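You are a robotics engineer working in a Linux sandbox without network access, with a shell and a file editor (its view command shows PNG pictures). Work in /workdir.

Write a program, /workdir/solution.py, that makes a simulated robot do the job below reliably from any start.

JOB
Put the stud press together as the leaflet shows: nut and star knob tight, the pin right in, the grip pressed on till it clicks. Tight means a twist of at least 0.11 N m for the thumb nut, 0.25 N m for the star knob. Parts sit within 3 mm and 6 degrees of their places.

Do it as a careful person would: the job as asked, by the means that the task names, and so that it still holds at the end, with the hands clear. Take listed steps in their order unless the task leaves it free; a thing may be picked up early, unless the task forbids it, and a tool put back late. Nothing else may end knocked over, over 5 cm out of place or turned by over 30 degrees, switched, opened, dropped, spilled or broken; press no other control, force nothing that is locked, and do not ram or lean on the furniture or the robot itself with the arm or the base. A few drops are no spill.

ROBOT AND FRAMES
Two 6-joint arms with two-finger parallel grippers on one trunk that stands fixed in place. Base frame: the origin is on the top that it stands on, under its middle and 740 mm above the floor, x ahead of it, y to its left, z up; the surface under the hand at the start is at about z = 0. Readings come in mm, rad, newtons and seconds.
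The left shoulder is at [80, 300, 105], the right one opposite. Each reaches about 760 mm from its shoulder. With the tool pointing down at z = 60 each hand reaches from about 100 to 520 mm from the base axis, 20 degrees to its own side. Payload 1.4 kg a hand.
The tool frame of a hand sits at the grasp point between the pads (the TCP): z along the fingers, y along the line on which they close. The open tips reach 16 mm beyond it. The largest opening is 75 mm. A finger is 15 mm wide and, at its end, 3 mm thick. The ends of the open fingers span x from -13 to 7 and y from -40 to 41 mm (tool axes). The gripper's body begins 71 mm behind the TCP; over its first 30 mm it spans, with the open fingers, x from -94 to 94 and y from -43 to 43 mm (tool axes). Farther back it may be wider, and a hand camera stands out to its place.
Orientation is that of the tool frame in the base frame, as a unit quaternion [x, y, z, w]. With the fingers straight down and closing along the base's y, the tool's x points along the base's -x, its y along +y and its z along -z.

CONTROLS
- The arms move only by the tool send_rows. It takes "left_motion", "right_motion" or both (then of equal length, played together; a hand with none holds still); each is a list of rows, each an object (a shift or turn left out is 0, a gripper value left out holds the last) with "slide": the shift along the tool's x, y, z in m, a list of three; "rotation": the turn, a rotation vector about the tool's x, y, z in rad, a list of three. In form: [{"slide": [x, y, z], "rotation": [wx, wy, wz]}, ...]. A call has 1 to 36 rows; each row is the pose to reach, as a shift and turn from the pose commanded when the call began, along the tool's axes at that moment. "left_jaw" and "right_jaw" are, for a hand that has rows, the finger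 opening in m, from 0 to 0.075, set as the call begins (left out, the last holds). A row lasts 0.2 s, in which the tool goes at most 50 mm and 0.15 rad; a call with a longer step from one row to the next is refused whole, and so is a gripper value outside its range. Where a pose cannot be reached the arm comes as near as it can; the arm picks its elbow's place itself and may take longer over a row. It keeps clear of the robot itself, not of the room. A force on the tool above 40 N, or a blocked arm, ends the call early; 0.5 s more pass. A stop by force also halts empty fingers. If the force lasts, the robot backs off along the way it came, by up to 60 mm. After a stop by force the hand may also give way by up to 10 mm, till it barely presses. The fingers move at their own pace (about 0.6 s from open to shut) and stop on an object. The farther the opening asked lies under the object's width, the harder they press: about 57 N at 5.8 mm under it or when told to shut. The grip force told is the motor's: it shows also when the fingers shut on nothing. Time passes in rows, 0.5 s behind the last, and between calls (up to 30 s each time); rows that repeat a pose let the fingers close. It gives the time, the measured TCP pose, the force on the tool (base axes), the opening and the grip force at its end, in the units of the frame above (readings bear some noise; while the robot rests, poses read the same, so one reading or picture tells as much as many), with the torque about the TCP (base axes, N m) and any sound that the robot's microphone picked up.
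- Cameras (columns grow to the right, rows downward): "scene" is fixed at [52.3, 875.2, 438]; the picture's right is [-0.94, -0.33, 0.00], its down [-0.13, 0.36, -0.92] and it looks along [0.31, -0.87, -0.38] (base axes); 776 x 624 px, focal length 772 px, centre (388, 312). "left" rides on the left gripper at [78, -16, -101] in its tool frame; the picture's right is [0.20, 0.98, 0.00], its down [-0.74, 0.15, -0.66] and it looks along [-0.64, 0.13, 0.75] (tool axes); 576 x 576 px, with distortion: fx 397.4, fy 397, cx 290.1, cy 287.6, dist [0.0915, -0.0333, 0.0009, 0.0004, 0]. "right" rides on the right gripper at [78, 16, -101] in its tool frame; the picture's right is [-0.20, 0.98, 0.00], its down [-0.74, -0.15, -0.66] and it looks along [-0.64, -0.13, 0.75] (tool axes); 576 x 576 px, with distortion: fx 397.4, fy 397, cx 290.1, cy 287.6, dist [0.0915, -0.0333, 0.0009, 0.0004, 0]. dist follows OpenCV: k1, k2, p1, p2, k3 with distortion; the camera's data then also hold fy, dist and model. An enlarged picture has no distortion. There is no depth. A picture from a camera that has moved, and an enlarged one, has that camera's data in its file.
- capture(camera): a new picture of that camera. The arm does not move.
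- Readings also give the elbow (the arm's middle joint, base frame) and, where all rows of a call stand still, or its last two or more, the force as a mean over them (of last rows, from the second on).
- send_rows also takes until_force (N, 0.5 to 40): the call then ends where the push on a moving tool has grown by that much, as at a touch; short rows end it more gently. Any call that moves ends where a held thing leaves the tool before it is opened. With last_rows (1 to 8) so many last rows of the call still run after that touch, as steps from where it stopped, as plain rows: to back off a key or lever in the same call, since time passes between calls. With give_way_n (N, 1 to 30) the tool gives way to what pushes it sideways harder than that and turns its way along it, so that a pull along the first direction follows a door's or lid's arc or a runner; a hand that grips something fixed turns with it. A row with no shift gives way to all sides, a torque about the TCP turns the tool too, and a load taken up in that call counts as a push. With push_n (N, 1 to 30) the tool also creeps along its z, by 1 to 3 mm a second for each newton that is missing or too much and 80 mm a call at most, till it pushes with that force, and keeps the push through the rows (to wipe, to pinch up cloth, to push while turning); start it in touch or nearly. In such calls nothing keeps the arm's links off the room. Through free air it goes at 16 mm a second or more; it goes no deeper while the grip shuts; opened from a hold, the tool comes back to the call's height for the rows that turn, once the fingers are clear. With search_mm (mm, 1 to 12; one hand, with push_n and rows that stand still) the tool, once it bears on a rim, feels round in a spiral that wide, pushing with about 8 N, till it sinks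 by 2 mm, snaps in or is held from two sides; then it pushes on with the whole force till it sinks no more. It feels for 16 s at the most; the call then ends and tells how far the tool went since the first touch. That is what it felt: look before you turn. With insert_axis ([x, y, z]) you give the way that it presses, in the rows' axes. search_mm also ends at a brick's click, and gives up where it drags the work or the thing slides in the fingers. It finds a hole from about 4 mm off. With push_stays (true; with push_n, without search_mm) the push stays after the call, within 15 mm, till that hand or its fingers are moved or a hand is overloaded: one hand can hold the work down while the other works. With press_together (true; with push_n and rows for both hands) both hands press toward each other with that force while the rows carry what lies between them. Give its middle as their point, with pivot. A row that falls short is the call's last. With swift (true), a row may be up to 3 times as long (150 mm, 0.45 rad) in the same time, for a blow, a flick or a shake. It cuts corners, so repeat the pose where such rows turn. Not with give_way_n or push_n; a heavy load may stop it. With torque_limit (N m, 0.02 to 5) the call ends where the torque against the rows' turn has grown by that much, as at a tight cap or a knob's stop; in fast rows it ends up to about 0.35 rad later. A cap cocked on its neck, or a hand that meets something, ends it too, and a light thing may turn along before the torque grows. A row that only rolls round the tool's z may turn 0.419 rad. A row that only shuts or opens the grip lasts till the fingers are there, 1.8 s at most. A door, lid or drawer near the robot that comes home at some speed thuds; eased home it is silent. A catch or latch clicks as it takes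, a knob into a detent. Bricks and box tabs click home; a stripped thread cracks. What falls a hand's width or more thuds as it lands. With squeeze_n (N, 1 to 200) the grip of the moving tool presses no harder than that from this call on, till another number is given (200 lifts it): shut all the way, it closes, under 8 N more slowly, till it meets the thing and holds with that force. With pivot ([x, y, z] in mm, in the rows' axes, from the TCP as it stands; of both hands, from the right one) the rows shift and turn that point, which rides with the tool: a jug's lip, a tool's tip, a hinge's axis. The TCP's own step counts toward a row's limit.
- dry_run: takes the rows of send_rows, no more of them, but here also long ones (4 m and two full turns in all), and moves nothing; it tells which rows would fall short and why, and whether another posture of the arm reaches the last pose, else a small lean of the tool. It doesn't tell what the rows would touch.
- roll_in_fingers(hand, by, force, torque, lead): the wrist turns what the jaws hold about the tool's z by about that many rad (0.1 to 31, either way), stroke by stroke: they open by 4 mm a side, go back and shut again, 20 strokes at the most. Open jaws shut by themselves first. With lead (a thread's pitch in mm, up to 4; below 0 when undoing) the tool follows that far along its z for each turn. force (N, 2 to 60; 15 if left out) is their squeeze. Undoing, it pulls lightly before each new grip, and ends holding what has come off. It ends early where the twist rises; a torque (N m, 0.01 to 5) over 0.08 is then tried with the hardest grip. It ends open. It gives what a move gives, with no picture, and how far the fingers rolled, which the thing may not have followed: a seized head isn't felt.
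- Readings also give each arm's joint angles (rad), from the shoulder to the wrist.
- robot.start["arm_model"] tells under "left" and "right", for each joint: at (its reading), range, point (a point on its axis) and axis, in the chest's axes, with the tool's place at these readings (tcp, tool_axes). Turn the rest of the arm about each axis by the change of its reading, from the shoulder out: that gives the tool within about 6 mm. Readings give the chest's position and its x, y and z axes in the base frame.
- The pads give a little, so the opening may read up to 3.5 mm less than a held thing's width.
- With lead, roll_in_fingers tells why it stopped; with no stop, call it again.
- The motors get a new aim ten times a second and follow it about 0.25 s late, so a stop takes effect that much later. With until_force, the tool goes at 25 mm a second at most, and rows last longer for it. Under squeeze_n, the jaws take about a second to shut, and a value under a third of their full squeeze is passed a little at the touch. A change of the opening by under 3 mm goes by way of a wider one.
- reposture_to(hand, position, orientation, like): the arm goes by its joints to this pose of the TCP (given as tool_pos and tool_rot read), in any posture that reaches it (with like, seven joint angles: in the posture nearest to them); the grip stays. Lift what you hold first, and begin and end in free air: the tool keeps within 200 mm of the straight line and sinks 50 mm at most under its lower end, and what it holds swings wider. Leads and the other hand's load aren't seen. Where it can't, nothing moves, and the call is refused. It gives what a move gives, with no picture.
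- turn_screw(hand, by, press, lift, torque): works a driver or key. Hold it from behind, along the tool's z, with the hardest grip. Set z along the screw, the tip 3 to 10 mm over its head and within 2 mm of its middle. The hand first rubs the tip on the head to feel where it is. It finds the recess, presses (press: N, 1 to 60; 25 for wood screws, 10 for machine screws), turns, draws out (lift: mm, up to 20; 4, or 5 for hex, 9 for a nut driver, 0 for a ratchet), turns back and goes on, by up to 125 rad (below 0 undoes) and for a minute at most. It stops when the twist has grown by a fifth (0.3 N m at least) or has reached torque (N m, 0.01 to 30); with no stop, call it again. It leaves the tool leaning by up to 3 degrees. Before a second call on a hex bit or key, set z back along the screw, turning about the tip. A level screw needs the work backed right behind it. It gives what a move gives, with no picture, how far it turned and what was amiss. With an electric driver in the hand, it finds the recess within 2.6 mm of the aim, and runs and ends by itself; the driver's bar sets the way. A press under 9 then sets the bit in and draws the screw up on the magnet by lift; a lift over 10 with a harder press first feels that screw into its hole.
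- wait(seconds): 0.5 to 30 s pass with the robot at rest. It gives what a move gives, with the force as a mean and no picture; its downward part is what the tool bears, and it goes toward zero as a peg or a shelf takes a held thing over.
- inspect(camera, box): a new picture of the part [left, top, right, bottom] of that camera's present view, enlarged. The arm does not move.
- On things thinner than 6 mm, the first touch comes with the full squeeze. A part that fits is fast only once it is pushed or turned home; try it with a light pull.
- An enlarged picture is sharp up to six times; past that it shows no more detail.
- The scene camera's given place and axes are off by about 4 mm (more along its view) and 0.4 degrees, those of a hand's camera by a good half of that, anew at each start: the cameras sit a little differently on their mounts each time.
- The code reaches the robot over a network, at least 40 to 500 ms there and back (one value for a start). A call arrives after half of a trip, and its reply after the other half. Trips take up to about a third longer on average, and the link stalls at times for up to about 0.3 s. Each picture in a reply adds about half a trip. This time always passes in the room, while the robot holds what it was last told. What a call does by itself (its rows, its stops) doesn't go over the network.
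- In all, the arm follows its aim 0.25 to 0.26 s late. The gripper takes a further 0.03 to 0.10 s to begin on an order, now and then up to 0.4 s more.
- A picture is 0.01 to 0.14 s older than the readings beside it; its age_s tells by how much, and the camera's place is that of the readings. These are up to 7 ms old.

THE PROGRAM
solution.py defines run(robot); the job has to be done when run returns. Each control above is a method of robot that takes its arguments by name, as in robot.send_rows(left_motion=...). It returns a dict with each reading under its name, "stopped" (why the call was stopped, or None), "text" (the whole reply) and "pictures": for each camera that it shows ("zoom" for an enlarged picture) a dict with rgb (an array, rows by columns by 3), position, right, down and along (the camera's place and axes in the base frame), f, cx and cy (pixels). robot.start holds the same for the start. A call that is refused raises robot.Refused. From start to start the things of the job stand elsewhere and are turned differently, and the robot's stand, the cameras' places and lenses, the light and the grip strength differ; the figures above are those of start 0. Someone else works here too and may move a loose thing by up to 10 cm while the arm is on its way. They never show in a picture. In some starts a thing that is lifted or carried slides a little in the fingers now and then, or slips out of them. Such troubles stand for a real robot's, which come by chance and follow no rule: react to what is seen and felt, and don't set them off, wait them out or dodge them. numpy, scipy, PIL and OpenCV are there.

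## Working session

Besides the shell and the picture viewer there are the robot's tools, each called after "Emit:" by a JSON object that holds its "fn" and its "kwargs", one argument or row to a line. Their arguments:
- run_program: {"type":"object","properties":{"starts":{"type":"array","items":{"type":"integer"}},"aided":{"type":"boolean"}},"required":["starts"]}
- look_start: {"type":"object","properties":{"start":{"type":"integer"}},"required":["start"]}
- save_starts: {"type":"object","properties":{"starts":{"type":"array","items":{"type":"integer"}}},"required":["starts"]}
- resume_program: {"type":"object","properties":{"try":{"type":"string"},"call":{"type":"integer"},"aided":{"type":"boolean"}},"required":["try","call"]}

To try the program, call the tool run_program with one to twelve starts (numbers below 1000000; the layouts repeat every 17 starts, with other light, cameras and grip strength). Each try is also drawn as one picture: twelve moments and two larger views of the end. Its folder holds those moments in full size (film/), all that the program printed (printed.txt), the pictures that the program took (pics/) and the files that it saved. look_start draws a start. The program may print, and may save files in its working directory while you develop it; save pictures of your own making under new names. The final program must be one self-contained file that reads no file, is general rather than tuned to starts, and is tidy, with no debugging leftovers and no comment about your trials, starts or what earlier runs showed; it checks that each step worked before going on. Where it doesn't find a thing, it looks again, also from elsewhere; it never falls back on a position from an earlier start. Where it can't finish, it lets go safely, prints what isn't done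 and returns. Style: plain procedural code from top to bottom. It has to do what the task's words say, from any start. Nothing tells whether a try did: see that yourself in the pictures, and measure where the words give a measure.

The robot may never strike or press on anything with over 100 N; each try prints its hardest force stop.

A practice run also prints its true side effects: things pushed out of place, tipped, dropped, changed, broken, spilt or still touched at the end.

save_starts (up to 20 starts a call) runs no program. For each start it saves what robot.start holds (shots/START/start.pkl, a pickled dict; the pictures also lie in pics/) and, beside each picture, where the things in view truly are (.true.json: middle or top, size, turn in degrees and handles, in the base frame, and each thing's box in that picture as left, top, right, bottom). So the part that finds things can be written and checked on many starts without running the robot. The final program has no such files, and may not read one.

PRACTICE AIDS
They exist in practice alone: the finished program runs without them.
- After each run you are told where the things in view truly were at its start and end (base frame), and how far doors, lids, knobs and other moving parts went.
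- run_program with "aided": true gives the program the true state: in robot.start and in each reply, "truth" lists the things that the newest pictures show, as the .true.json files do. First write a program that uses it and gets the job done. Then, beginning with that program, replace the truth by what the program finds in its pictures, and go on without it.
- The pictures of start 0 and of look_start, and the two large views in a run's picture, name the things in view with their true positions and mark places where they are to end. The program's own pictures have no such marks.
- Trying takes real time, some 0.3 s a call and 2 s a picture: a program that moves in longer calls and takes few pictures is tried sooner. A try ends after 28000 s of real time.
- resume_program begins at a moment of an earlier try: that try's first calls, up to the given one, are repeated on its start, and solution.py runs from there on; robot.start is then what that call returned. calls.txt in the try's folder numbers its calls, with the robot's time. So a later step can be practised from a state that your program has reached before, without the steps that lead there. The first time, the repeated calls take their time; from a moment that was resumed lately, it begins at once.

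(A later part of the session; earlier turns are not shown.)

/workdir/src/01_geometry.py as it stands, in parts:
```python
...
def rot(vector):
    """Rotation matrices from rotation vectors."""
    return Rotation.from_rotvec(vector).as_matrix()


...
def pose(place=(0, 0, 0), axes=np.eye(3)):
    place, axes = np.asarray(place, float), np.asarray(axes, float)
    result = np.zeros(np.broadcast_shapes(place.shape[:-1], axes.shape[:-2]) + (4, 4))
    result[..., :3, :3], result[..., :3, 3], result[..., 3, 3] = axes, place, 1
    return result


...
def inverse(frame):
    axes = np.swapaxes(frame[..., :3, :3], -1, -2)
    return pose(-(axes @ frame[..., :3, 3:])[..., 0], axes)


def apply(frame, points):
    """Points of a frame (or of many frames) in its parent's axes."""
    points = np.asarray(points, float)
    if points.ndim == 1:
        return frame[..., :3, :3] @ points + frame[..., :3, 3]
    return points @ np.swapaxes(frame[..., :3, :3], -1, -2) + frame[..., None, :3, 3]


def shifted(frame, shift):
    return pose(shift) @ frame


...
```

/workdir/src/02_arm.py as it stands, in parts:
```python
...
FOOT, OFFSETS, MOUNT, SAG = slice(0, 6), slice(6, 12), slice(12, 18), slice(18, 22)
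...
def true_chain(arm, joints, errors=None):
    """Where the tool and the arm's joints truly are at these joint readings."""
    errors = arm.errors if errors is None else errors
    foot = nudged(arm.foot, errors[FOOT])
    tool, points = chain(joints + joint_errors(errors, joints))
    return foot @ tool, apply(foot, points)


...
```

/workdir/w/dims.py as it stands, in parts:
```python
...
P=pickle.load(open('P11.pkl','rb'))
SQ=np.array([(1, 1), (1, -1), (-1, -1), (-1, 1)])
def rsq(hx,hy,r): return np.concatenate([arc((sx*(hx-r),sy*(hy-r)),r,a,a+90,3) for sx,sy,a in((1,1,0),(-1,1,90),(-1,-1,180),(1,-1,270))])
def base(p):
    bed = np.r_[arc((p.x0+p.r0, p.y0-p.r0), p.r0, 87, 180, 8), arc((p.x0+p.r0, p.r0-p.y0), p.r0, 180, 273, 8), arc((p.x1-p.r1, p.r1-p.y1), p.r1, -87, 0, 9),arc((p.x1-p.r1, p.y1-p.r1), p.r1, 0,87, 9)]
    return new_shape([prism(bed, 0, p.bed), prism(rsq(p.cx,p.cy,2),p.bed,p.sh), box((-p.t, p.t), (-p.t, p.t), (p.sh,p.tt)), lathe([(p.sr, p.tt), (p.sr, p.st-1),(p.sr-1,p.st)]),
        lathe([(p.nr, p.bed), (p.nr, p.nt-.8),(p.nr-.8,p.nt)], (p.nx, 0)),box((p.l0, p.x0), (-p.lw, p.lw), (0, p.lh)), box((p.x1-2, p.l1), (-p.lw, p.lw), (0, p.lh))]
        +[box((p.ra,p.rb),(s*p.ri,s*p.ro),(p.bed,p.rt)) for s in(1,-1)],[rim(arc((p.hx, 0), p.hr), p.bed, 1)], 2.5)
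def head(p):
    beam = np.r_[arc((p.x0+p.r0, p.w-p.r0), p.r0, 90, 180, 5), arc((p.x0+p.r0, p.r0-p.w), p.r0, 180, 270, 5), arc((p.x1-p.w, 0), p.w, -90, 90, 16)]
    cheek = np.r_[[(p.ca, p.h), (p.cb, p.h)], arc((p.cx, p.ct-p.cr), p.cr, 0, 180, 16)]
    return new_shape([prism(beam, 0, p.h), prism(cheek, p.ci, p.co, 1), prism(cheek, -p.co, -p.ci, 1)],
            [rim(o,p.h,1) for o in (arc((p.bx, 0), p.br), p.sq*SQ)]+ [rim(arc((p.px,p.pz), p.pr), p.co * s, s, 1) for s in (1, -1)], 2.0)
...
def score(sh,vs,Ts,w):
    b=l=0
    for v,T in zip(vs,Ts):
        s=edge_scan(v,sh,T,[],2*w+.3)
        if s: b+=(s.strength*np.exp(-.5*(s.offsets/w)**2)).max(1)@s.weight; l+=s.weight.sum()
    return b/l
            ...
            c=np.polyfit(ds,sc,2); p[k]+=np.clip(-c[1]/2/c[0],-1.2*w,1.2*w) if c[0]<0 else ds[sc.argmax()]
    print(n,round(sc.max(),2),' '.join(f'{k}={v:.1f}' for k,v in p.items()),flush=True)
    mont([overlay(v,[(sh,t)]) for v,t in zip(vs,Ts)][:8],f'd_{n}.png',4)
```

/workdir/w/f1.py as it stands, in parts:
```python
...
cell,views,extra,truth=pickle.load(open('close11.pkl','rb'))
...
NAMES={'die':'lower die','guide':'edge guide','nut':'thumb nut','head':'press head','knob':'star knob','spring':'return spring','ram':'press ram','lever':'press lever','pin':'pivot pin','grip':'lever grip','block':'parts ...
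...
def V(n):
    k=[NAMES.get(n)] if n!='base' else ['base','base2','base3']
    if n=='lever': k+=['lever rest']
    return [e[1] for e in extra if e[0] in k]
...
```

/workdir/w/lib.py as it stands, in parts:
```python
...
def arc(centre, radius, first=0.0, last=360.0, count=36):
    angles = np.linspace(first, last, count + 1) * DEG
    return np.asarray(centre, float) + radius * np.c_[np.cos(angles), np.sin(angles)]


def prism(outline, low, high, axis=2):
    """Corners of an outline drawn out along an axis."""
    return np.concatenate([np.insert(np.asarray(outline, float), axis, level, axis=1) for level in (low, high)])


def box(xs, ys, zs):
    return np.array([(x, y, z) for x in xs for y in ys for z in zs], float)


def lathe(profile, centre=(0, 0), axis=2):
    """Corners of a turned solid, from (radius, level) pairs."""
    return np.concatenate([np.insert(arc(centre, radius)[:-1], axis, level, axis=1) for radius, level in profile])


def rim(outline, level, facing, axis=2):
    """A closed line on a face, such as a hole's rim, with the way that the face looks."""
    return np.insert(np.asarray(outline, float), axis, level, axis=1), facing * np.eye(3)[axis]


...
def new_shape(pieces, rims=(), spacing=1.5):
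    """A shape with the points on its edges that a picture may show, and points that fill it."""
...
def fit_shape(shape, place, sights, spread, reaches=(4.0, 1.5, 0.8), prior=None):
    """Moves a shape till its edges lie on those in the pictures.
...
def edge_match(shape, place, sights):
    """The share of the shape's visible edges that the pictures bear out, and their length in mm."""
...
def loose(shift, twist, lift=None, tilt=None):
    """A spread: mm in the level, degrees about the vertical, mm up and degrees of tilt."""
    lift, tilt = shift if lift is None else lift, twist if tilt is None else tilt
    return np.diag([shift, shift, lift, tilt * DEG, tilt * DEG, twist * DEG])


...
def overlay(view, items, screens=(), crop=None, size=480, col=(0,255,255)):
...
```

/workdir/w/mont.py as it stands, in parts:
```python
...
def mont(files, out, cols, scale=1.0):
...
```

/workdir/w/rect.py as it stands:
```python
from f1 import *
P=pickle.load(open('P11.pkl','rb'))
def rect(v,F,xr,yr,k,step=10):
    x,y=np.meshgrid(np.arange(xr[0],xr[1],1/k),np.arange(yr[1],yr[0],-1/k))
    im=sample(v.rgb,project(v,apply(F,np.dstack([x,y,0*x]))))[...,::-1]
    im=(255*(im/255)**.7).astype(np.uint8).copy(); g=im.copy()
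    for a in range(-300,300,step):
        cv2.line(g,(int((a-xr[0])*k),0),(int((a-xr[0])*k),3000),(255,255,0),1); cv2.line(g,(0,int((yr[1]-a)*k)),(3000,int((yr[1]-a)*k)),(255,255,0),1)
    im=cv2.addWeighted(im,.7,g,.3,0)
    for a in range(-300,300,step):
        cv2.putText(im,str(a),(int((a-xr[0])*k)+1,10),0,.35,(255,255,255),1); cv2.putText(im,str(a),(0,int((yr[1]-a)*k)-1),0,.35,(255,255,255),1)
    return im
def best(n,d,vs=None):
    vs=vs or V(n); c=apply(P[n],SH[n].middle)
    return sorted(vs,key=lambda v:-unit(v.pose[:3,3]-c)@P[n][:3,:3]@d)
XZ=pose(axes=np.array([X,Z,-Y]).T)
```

View /workdir/w/m.png

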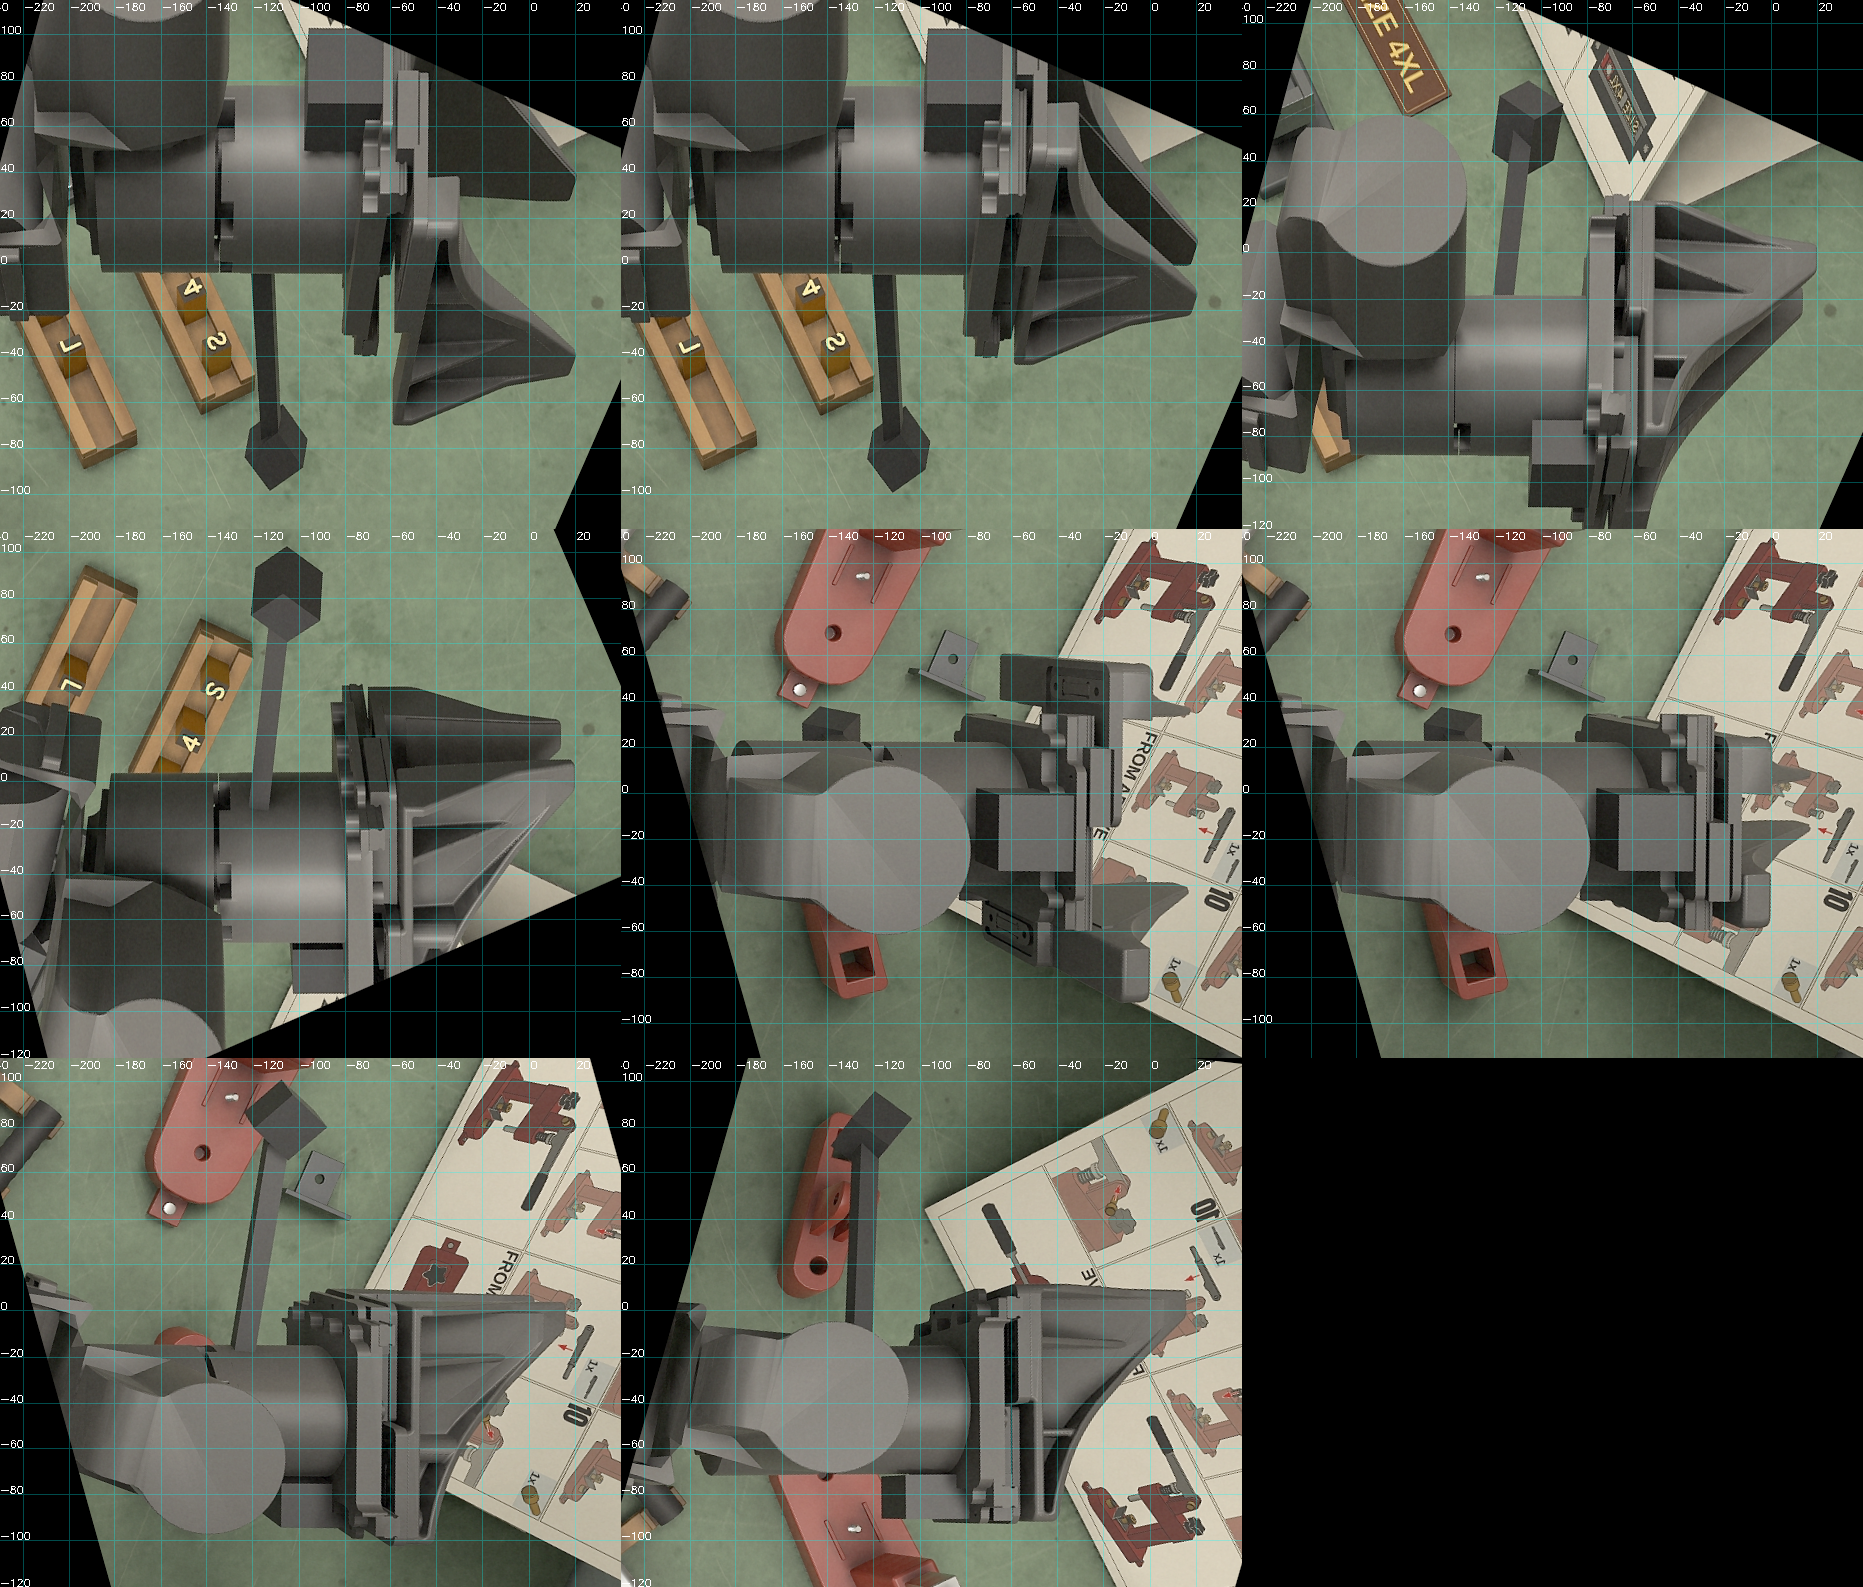

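```bash
cd /workdir/w && cat > g1.py <<'E'
from rect import *
import cv2
ims=[]
for n,ks in (('base',(0,1,3,5)),('head',(1,2)),('knob',(1,2)),('nut',(1,)),('guide',(2,)),('spring',(1,)),('ram',(1,))):
    im=cv2.imread(f'd_{n}.png')
    for k in ks: ims.append(im[480*(k//4):480*(k//4)+480,480*(k%4):480*(k%4)+480])
mont(ims,'m.png',4)
vs=V('rest')+V('lever')[:4]
print(len(vs)); mont([overlay(v,[],size=560) for v in vs[:6]],'m2.png',3)
for k in ('rest','lever','grip'): print(truth[NAMES[k]])
E
python3 g1.py
```

```text
10
{'name': 'lever rest', 'centre': [197.0, -149.0, 9.0], 'size': [80.0, 94.0, 17.0], 'yaw': -103.0, 'tilt': 0, 'foot_top_z': [0.0, 17.0]}
{'name': 'press lever', 'centre': [168.0, -151.0, 16.0], 'size': [27.0, 18.0, 171.0], 'yaw': -13.0, 'tilt': 90, 'foot_top_z': [7.0, 25.0]}
{'name': 'lever grip', 'centre': [226.0, -156.0, 23.0], 'size': [22.0, 22.0, 80.0], 'yaw': -13.0, 'tilt': 90, 'foot_top_z': [10.0, 36.0]}
```

View /workdir/w/m.png

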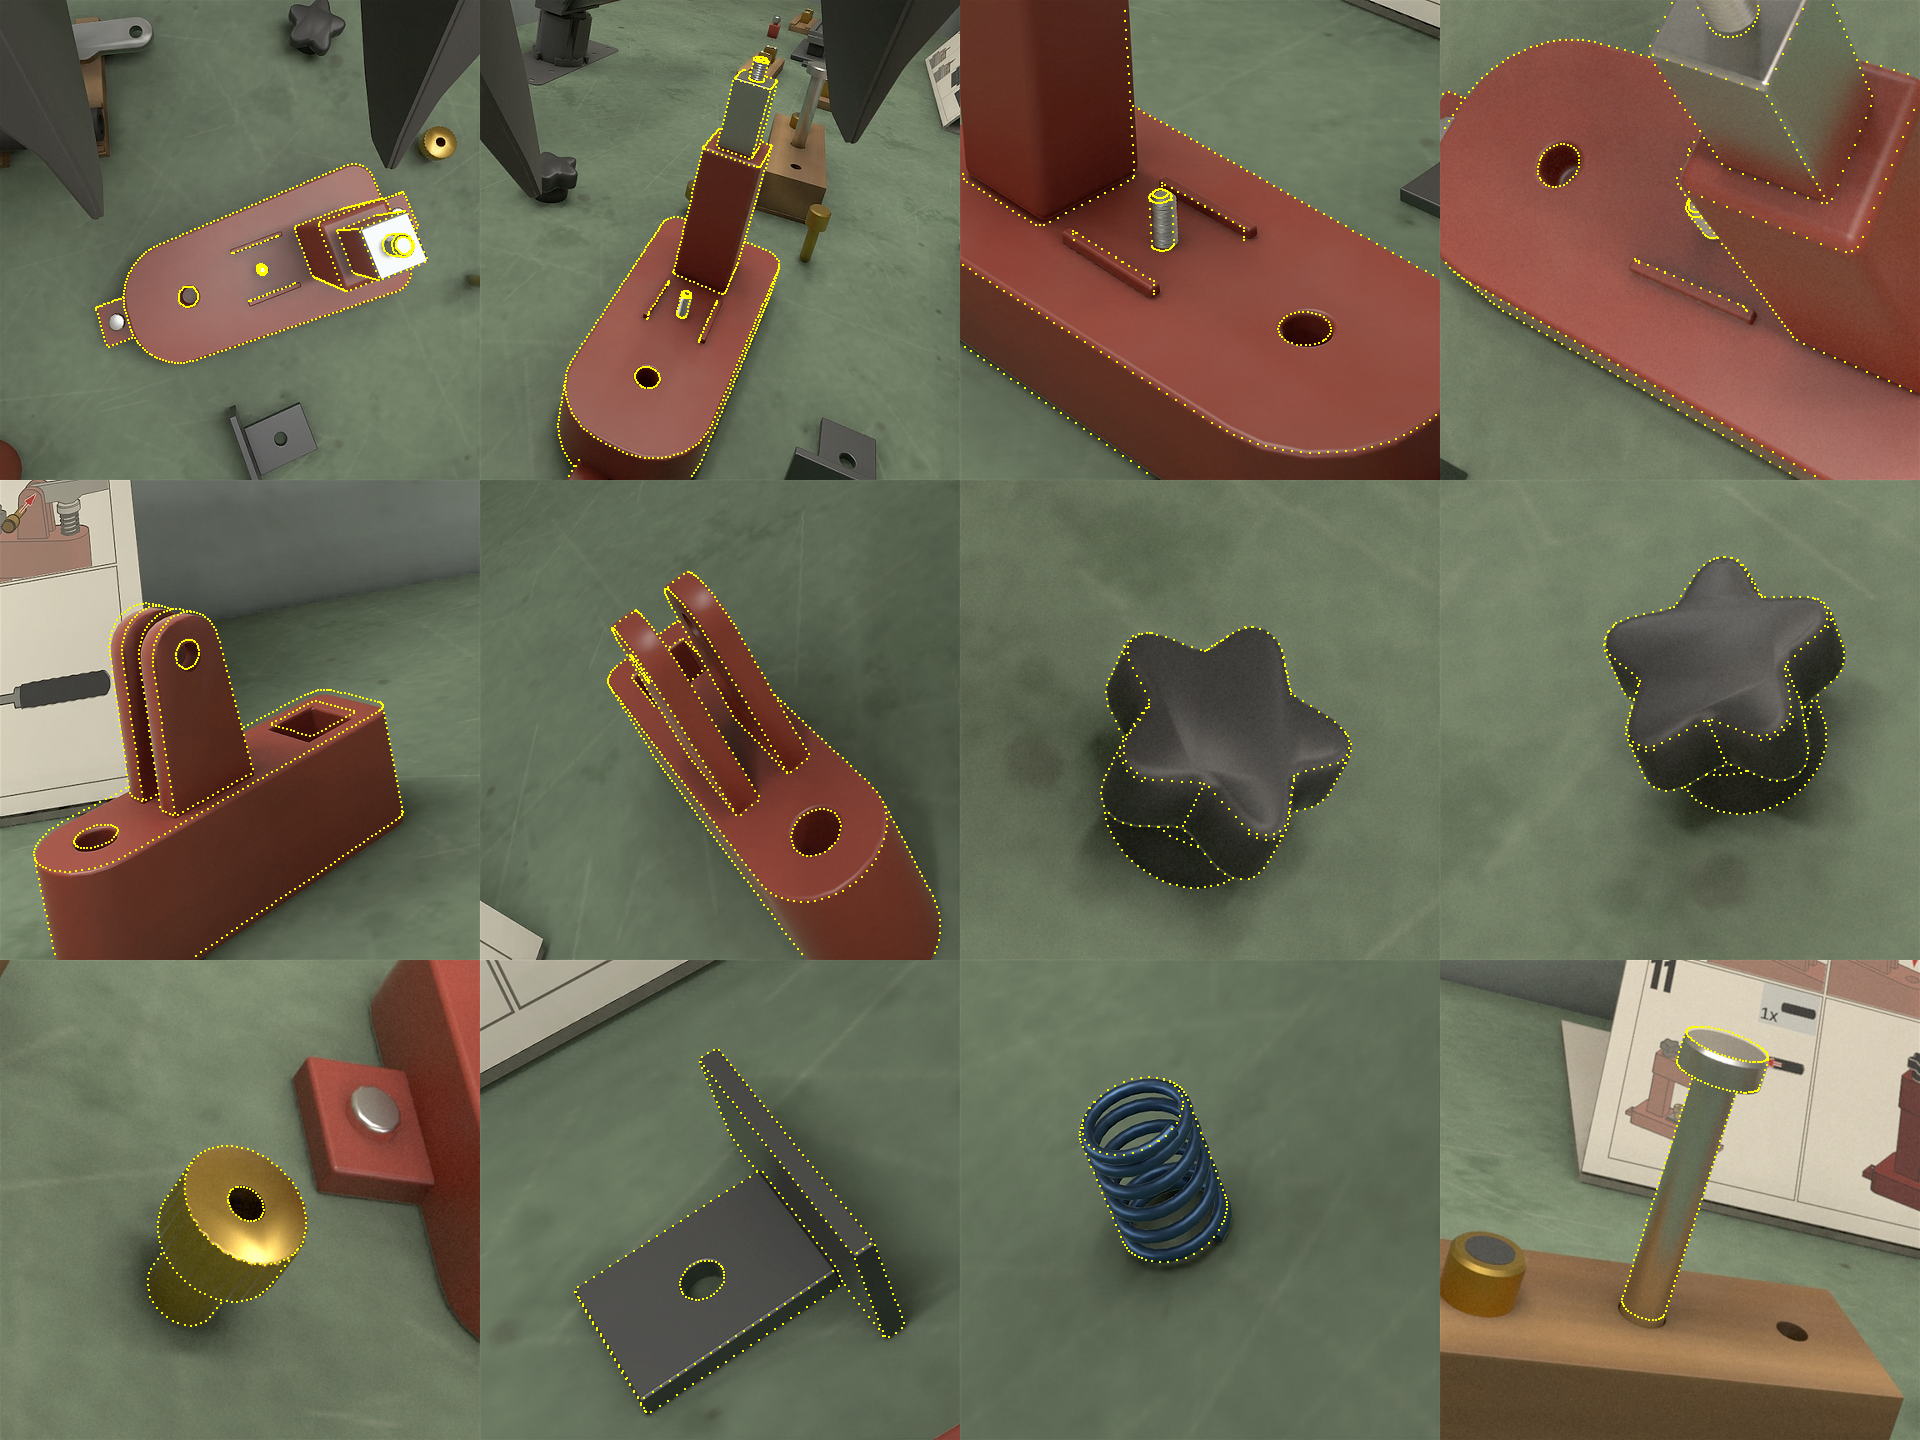

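View /workdir/w/m2.png

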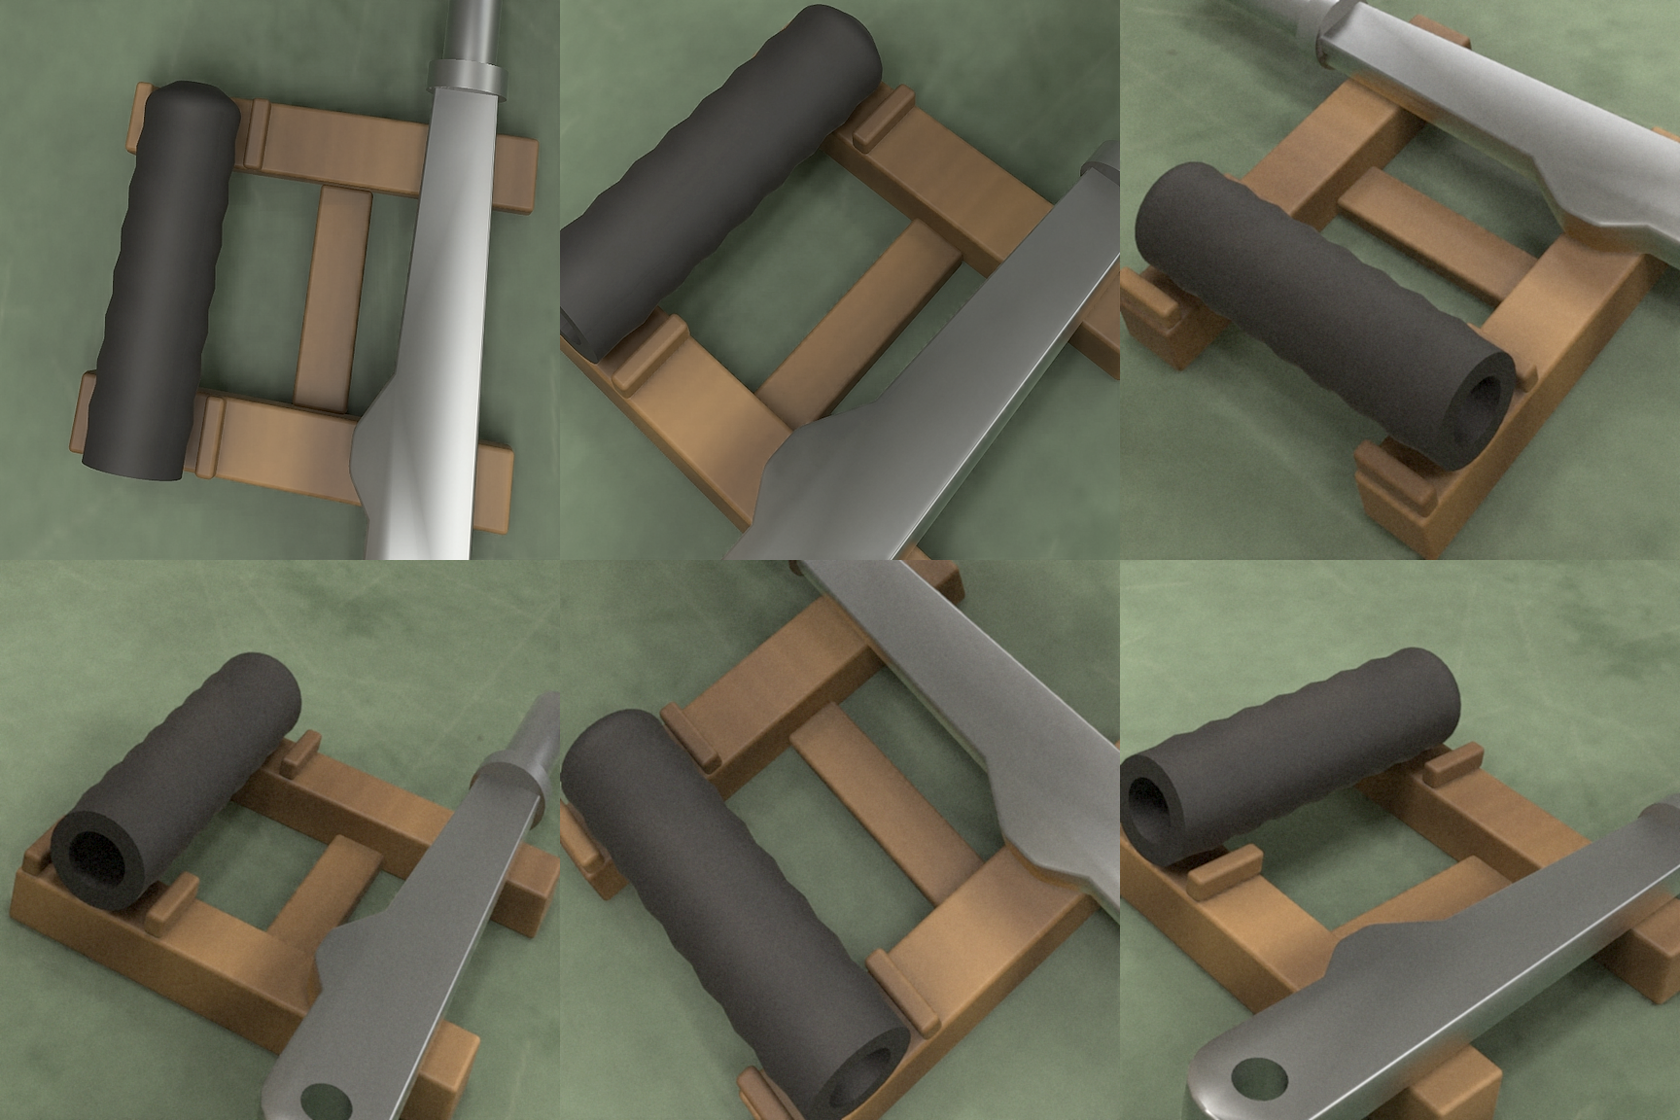

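```bash
cd /workdir/w && cat > g2.py <<'E'
import sys; sys.argv=sys.argv[:1]
from dims import *
def sub(n,label,mk,vals,c,scr):
    T=P[n]; out=[]
    for r in vals:
        sh=mk(r); S=[(v,[(scr,T)]) for v in V(n)]
        F=fit_shape(sh,T@pose(c),S,loose(2,.001,2,.001),(2,1.5,.8,.5)); out.append((edge_match(sh,F,S)[0],r,(inverse(T)@F)[:3,3]))
    print(n,label,*[f'{m:.2f} {r} {p}' for m,r,p in sorted(out,key=lambda o:-o[0])[:2]])
dot=box((-.6,.6),(-.6,.6),(-6,-3))
def R_(o,f=1,ax=2): return new_shape([dot],[rim(o,0,f,ax)],.7)
bp=dict(x0=-40,y0=40,r0=12,x1=124.3,y1=33.4,r1=30.3,bed=23,cx=16,cy=16,sh=104,t=10,tt=143,sr=4,st=154.7,nr=3,nt=36.4,nx=43.4,l0=-60,l1=144,lw=12,lh=6.2,ra=28,rb=57,ri=13.4,ro=15.4,rt=25,hx=88,hr=5.5)
for bed in (22,23,24):
    bp['bed']=bed; sh=base(Record(**bp)); S=[(v,[]) for v in V('base')]; F=fit_shape(sh,P['base'],S,loose(3,3,.01,.005),(3,1.5,.8),prior=pose(np.r_[P['base'][:2,3],0],rot(Z*np.arctan2(P['base'][1,0],P['base'][0,0])))); print(bed,edge_match(sh,F,S))
P['base']=F
col=new_shape([box((-16,16),(-16,16),(0,100))])
sub('base','hole',lambda r:R_(arc((0,0),r)),(5.2,5.4,5.6,5.8),(88,0,22.5),col)
sub('base','stud',lambda h:new_shape([lathe([(2.9,0),(2.9,h-.8),(2.1,h)])],spacing=.7),(13,14,15,16),(43.5,0,22.5),col)
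sub('base','topstud',lambda h:new_shape([lathe([(3.9,0),(3.9,h-1),(2.9,h)])],spacing=.7),(10,11,12,13),(0,0,142),col)
sub('base','tenon',lambda h:new_shape([box((-h[1],h[1]),(-h[1],h[1]),(0,h[0]))],spacing=.7),[(a,b) for a in (36,37,38,39) for b in (9.7,10,10.3)],(0,0,104),col)
sub('base','col',lambda h:new_shape([prism(rsq(h[0],h[1],1.5),0,h[2])]),[(a,b,c) for a in (16,17) for b in (15,16,17) for c in (81,82,83)],(0,0,22),new_shape([dot]))
sub('base','ribs',lambda h:new_shape([box((-h[0],h[0]),(s*h[1],s*(h[1]+2)),(0,h[2])) for s in (1,-1)]),[(a,b,c) for a in (14,15) for b in (13,13.4,13.8) for c in (2,2.5,3)],(42.5,0,22.5),col)
hp=dict(x0=-20.8,r0=6.7,w=18,x1=107.8,ca=38,cb=69,h=38,cx=53.4,ct=96,cr=12.5,ci=4.8,co=12.3,bx=89.2,br=6.4,sq=10.7,px=53.4,pz=83.2,pr=4.3)
for h in (37,38,39):
    hp['h']=h; sh=head(Record(**hp)); S=[(v,[]) for v in V('head')]; F=fit_shape(sh,P['head'],S,loose(3,3,.01,.005),(3,1.5,.8),prior=pose(np.r_[P['head'][:2,3],0],rot(Z*np.arctan2(P['head'][1,0],P['head'][0,0])))); print(h,edge_match(sh,F,S))
P['head']=F
ch=new_shape([box((40,66),(-11,11),(40,93))])
sub('head','bore',lambda r:R_(arc((0,0),r)),(6.2,6.4,6.6,6.8),(89,0,38),ch)
sub('head','sq',lambda r:R_(r*SQ),(10.2,10.4,10.6,10.8,11,11.3),(0,0,38),ch)
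for s in (1,-1): sub('head','pin',lambda r:R_(arc((0,0),r),s,1),(4.2,4.4,4.6),(53.4,12.5*s,83),ch)
def rest(p): return new_shape([box((s*p.a,s*p.b),(-p.w,p.w),(0,p.h)) for s in(1,-1)]+[box((-p.a,p.a),(p.c,p.d),(0,p.e))]+[box((s*p.a,s*p.b),(y-p.sw,y+p.sw),(p.h,p.t)) for s in(1,-1) for y in(p.y0,p.y1)],spacing=2.5)
p=dict(a=24,b=40,w=47,h=12,c=-7,d=5,e=3,sw=1.6,t=17,y0=15,y1=45); vs=V('rest'); T=P['rest']
T=fit_shape(rest(Record(**p)),T,[(v,[]) for v in vs],loose(5,5,.1,.1),(5,3))
for w in (1.2,.8,.5,.35):
    T=fit_shape(rest(Record(**p)),T,[(v,[]) for v in vs],loose(3,3,.1,.1),(3*w,2*w))
    for k in p:
        ds=np.array([-1,0,1])*w; p[k]+=ds[np.argmax([score(rest(Record(**{**p,k:p[k]+d})),vs,[T]*9,w) for d in ds])]
print(' '.join(f'{k}={v:.1f}' for k,v in p.items())); print(inverse(T)@P['lever'],inverse(T)@P['grip'])
for k in NAMES: print(k,truth[NAMES[k]]['size'],end='; ')
E
python3 g2.py 2>&1 | grep -v Warn
```

```text
22 (np.float64(0.4955428131026957), np.float64(18564.803522681745))
23 (np.float64(0.5183211257440545), np.float64(18458.77650212281))
24 (np.float64(0.5047266213160688), np.float64(18379.914317652598))
base hole 0.49 5.4 [87.97  0.36 23.34] 0.48 5.6 [88.06  0.3  23.26]
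base stud 0.54 13 [43.19 -0.07 24.03] 0.50 14 [43.21 -0.13 23.82]
base topstud 0.51 11 [ -0.09  -0.02 143.58] 0.51 12 [ -0.21   0.06 143.  ]
base tenon 0.61 (38, 9.7) [ -0.17  -0.03 105.6 ] 0.59 (39, 9.7) [ -0.2    0.05 104.81]
base col 0.47 (17, 15, 81) [-0.17  0.08 22.89] 0.46 (16, 16, 81) [-0.17 -0.15 23.91]
base ribs 0.57 (15, 13.8, 2) [41.71  0.01 23.81] 0.56 (14, 13.8, 2) [43.18  0.01 23.84]
37 (np.float64(0.5832073409965907), np.float64(3589.048302393905))
38 (np.float64(0.6054831797354252), np.float64(3577.124078233748))
39 (np.float64(0.6525628078290237), np.float64(3564.596142307621))
head bore 0.50 6.8 [88.52  0.11 39.87] 0.48 6.6 [88.81  0.27 39.5 ]
head sq 0.55 11 [ 0.54  0.44 40.17] 0.55 10.8 [ 0.68  0.23 40.07]
head pin 0.44 4.4 [53.26 11.98 81.61] 0.43 4.2 [53.25 11.92 81.65]
head pin 0.62 4.4 [ 52.7  -11.92  83.97] 0.61 4.2 [ 52.72 -11.92  84.  ]
a=24.0 b=40.0 w=44.9 h=10.8 c=-8.5 d=3.0 e=4.2 sw=0.4 t=15.8 y0=17.0 y1=44.9
[[  1.     0.01  -0.   -64.99]
 [ -0.     0.    -1.   -27.34]
 [ -0.01   1.     0.    15.21]
 [  0.     0.     0.     1.  ]] [[  0.    -0.     1.   -40.06]
 [  1.     0.    -0.    32.23]
 [ -0.     1.     0.    21.53]
 [  0.     0.     0.     1.  ]]
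die [20.0, 20.0, 22.0]; guide [40.0, 52.0, 20.0]; nut [21.0, 21.0, 24.0]; head [128.0, 36.0, 96.0]; knob [36.0, 38.0, 25.0]; spring [19.0, 19.0, 26.0]; ram [23.0, 23.0, 108.0]; lever [27.0, 18.0, 171.0]; pin [15.0, 15.0, 43.0]; grip [22.0, 22.0, 80.0]; block [136.0, 50.0, 36.0]; rest [80.0, 94.0, 17.0]; 
```

```bash
cd /workdir/w && cat > g3.py <<'E'
from rect import *
def finger():
    tip=[(6,0,16),(6,2.5,16),(-3,0,16),(-3,2.5,16)]
    mid=[(6.5,0,-8),(6.5,5.5,-8),(-26,0,-8),(-26,5.5,-8)]
    return [np.r_[tip,mid], np.r_[mid,[(7.5,0,-58),(7.5,28,-58),(7.5,22,-42),(-62,0,-40),(-62,22,-42),(-62,0,-58),(-62,28,-58)]], box((-94,-62),(0,28),(-58,-45))]
def hand(g):
    return [(f+[0,g/2,0])*[1,s,1] for f in finger() for s in (1,-1)]+[box((-94,8),(-43,43),(-82,-58)),lathe([(29,-82),(29,-195)],(-44,0)),box((-94,-70),(-15,15),(-110,-82))]
ims=[]
for i in (125,127,130,138,140,143):
    n,v,h=extra[i]; a=cell.arms[h.camera]; T=true_chain(a,v.joints)[0]
    ims.append(overlay(v,[(new_shape(hand(h.gap)[:6]),T)]))
for i in (125,141):
    n,v,h=extra[i]; a=cell.arms[h.camera]; T=true_chain(a,h.joints)[0]
    ims.append(overlay(h,[(new_shape(hand(h.gap)[:7]),T)]))
for i in (118,120,131,133):
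    n,v,h=extra[i]; a=cell.arms[h.camera]; T=true_chain(a,h.joints)[0]; v.pose=shifted(v.pose,[-10,6,0])
    ims.append(overlay(v,[(new_shape(hand(h.gap)+[apply(a.mount,box((-11,11),(-11,11),(-24,-2)))],spacing=3),T)],crop=apply(T,box((-90,50),(-10,10),(-170,10)))))
mont(ims,'m.png',4)
print(cell.arms['left'].errors[MOUNT],cell.arms['right'].errors[MOUNT])
E
python3 g3.py
```

```text
[ 2.69  0.16 -1.14 -0.   -0.    0.  ] [-0.5   0.49  2.3  -0.   -0.   -0.  ]
```

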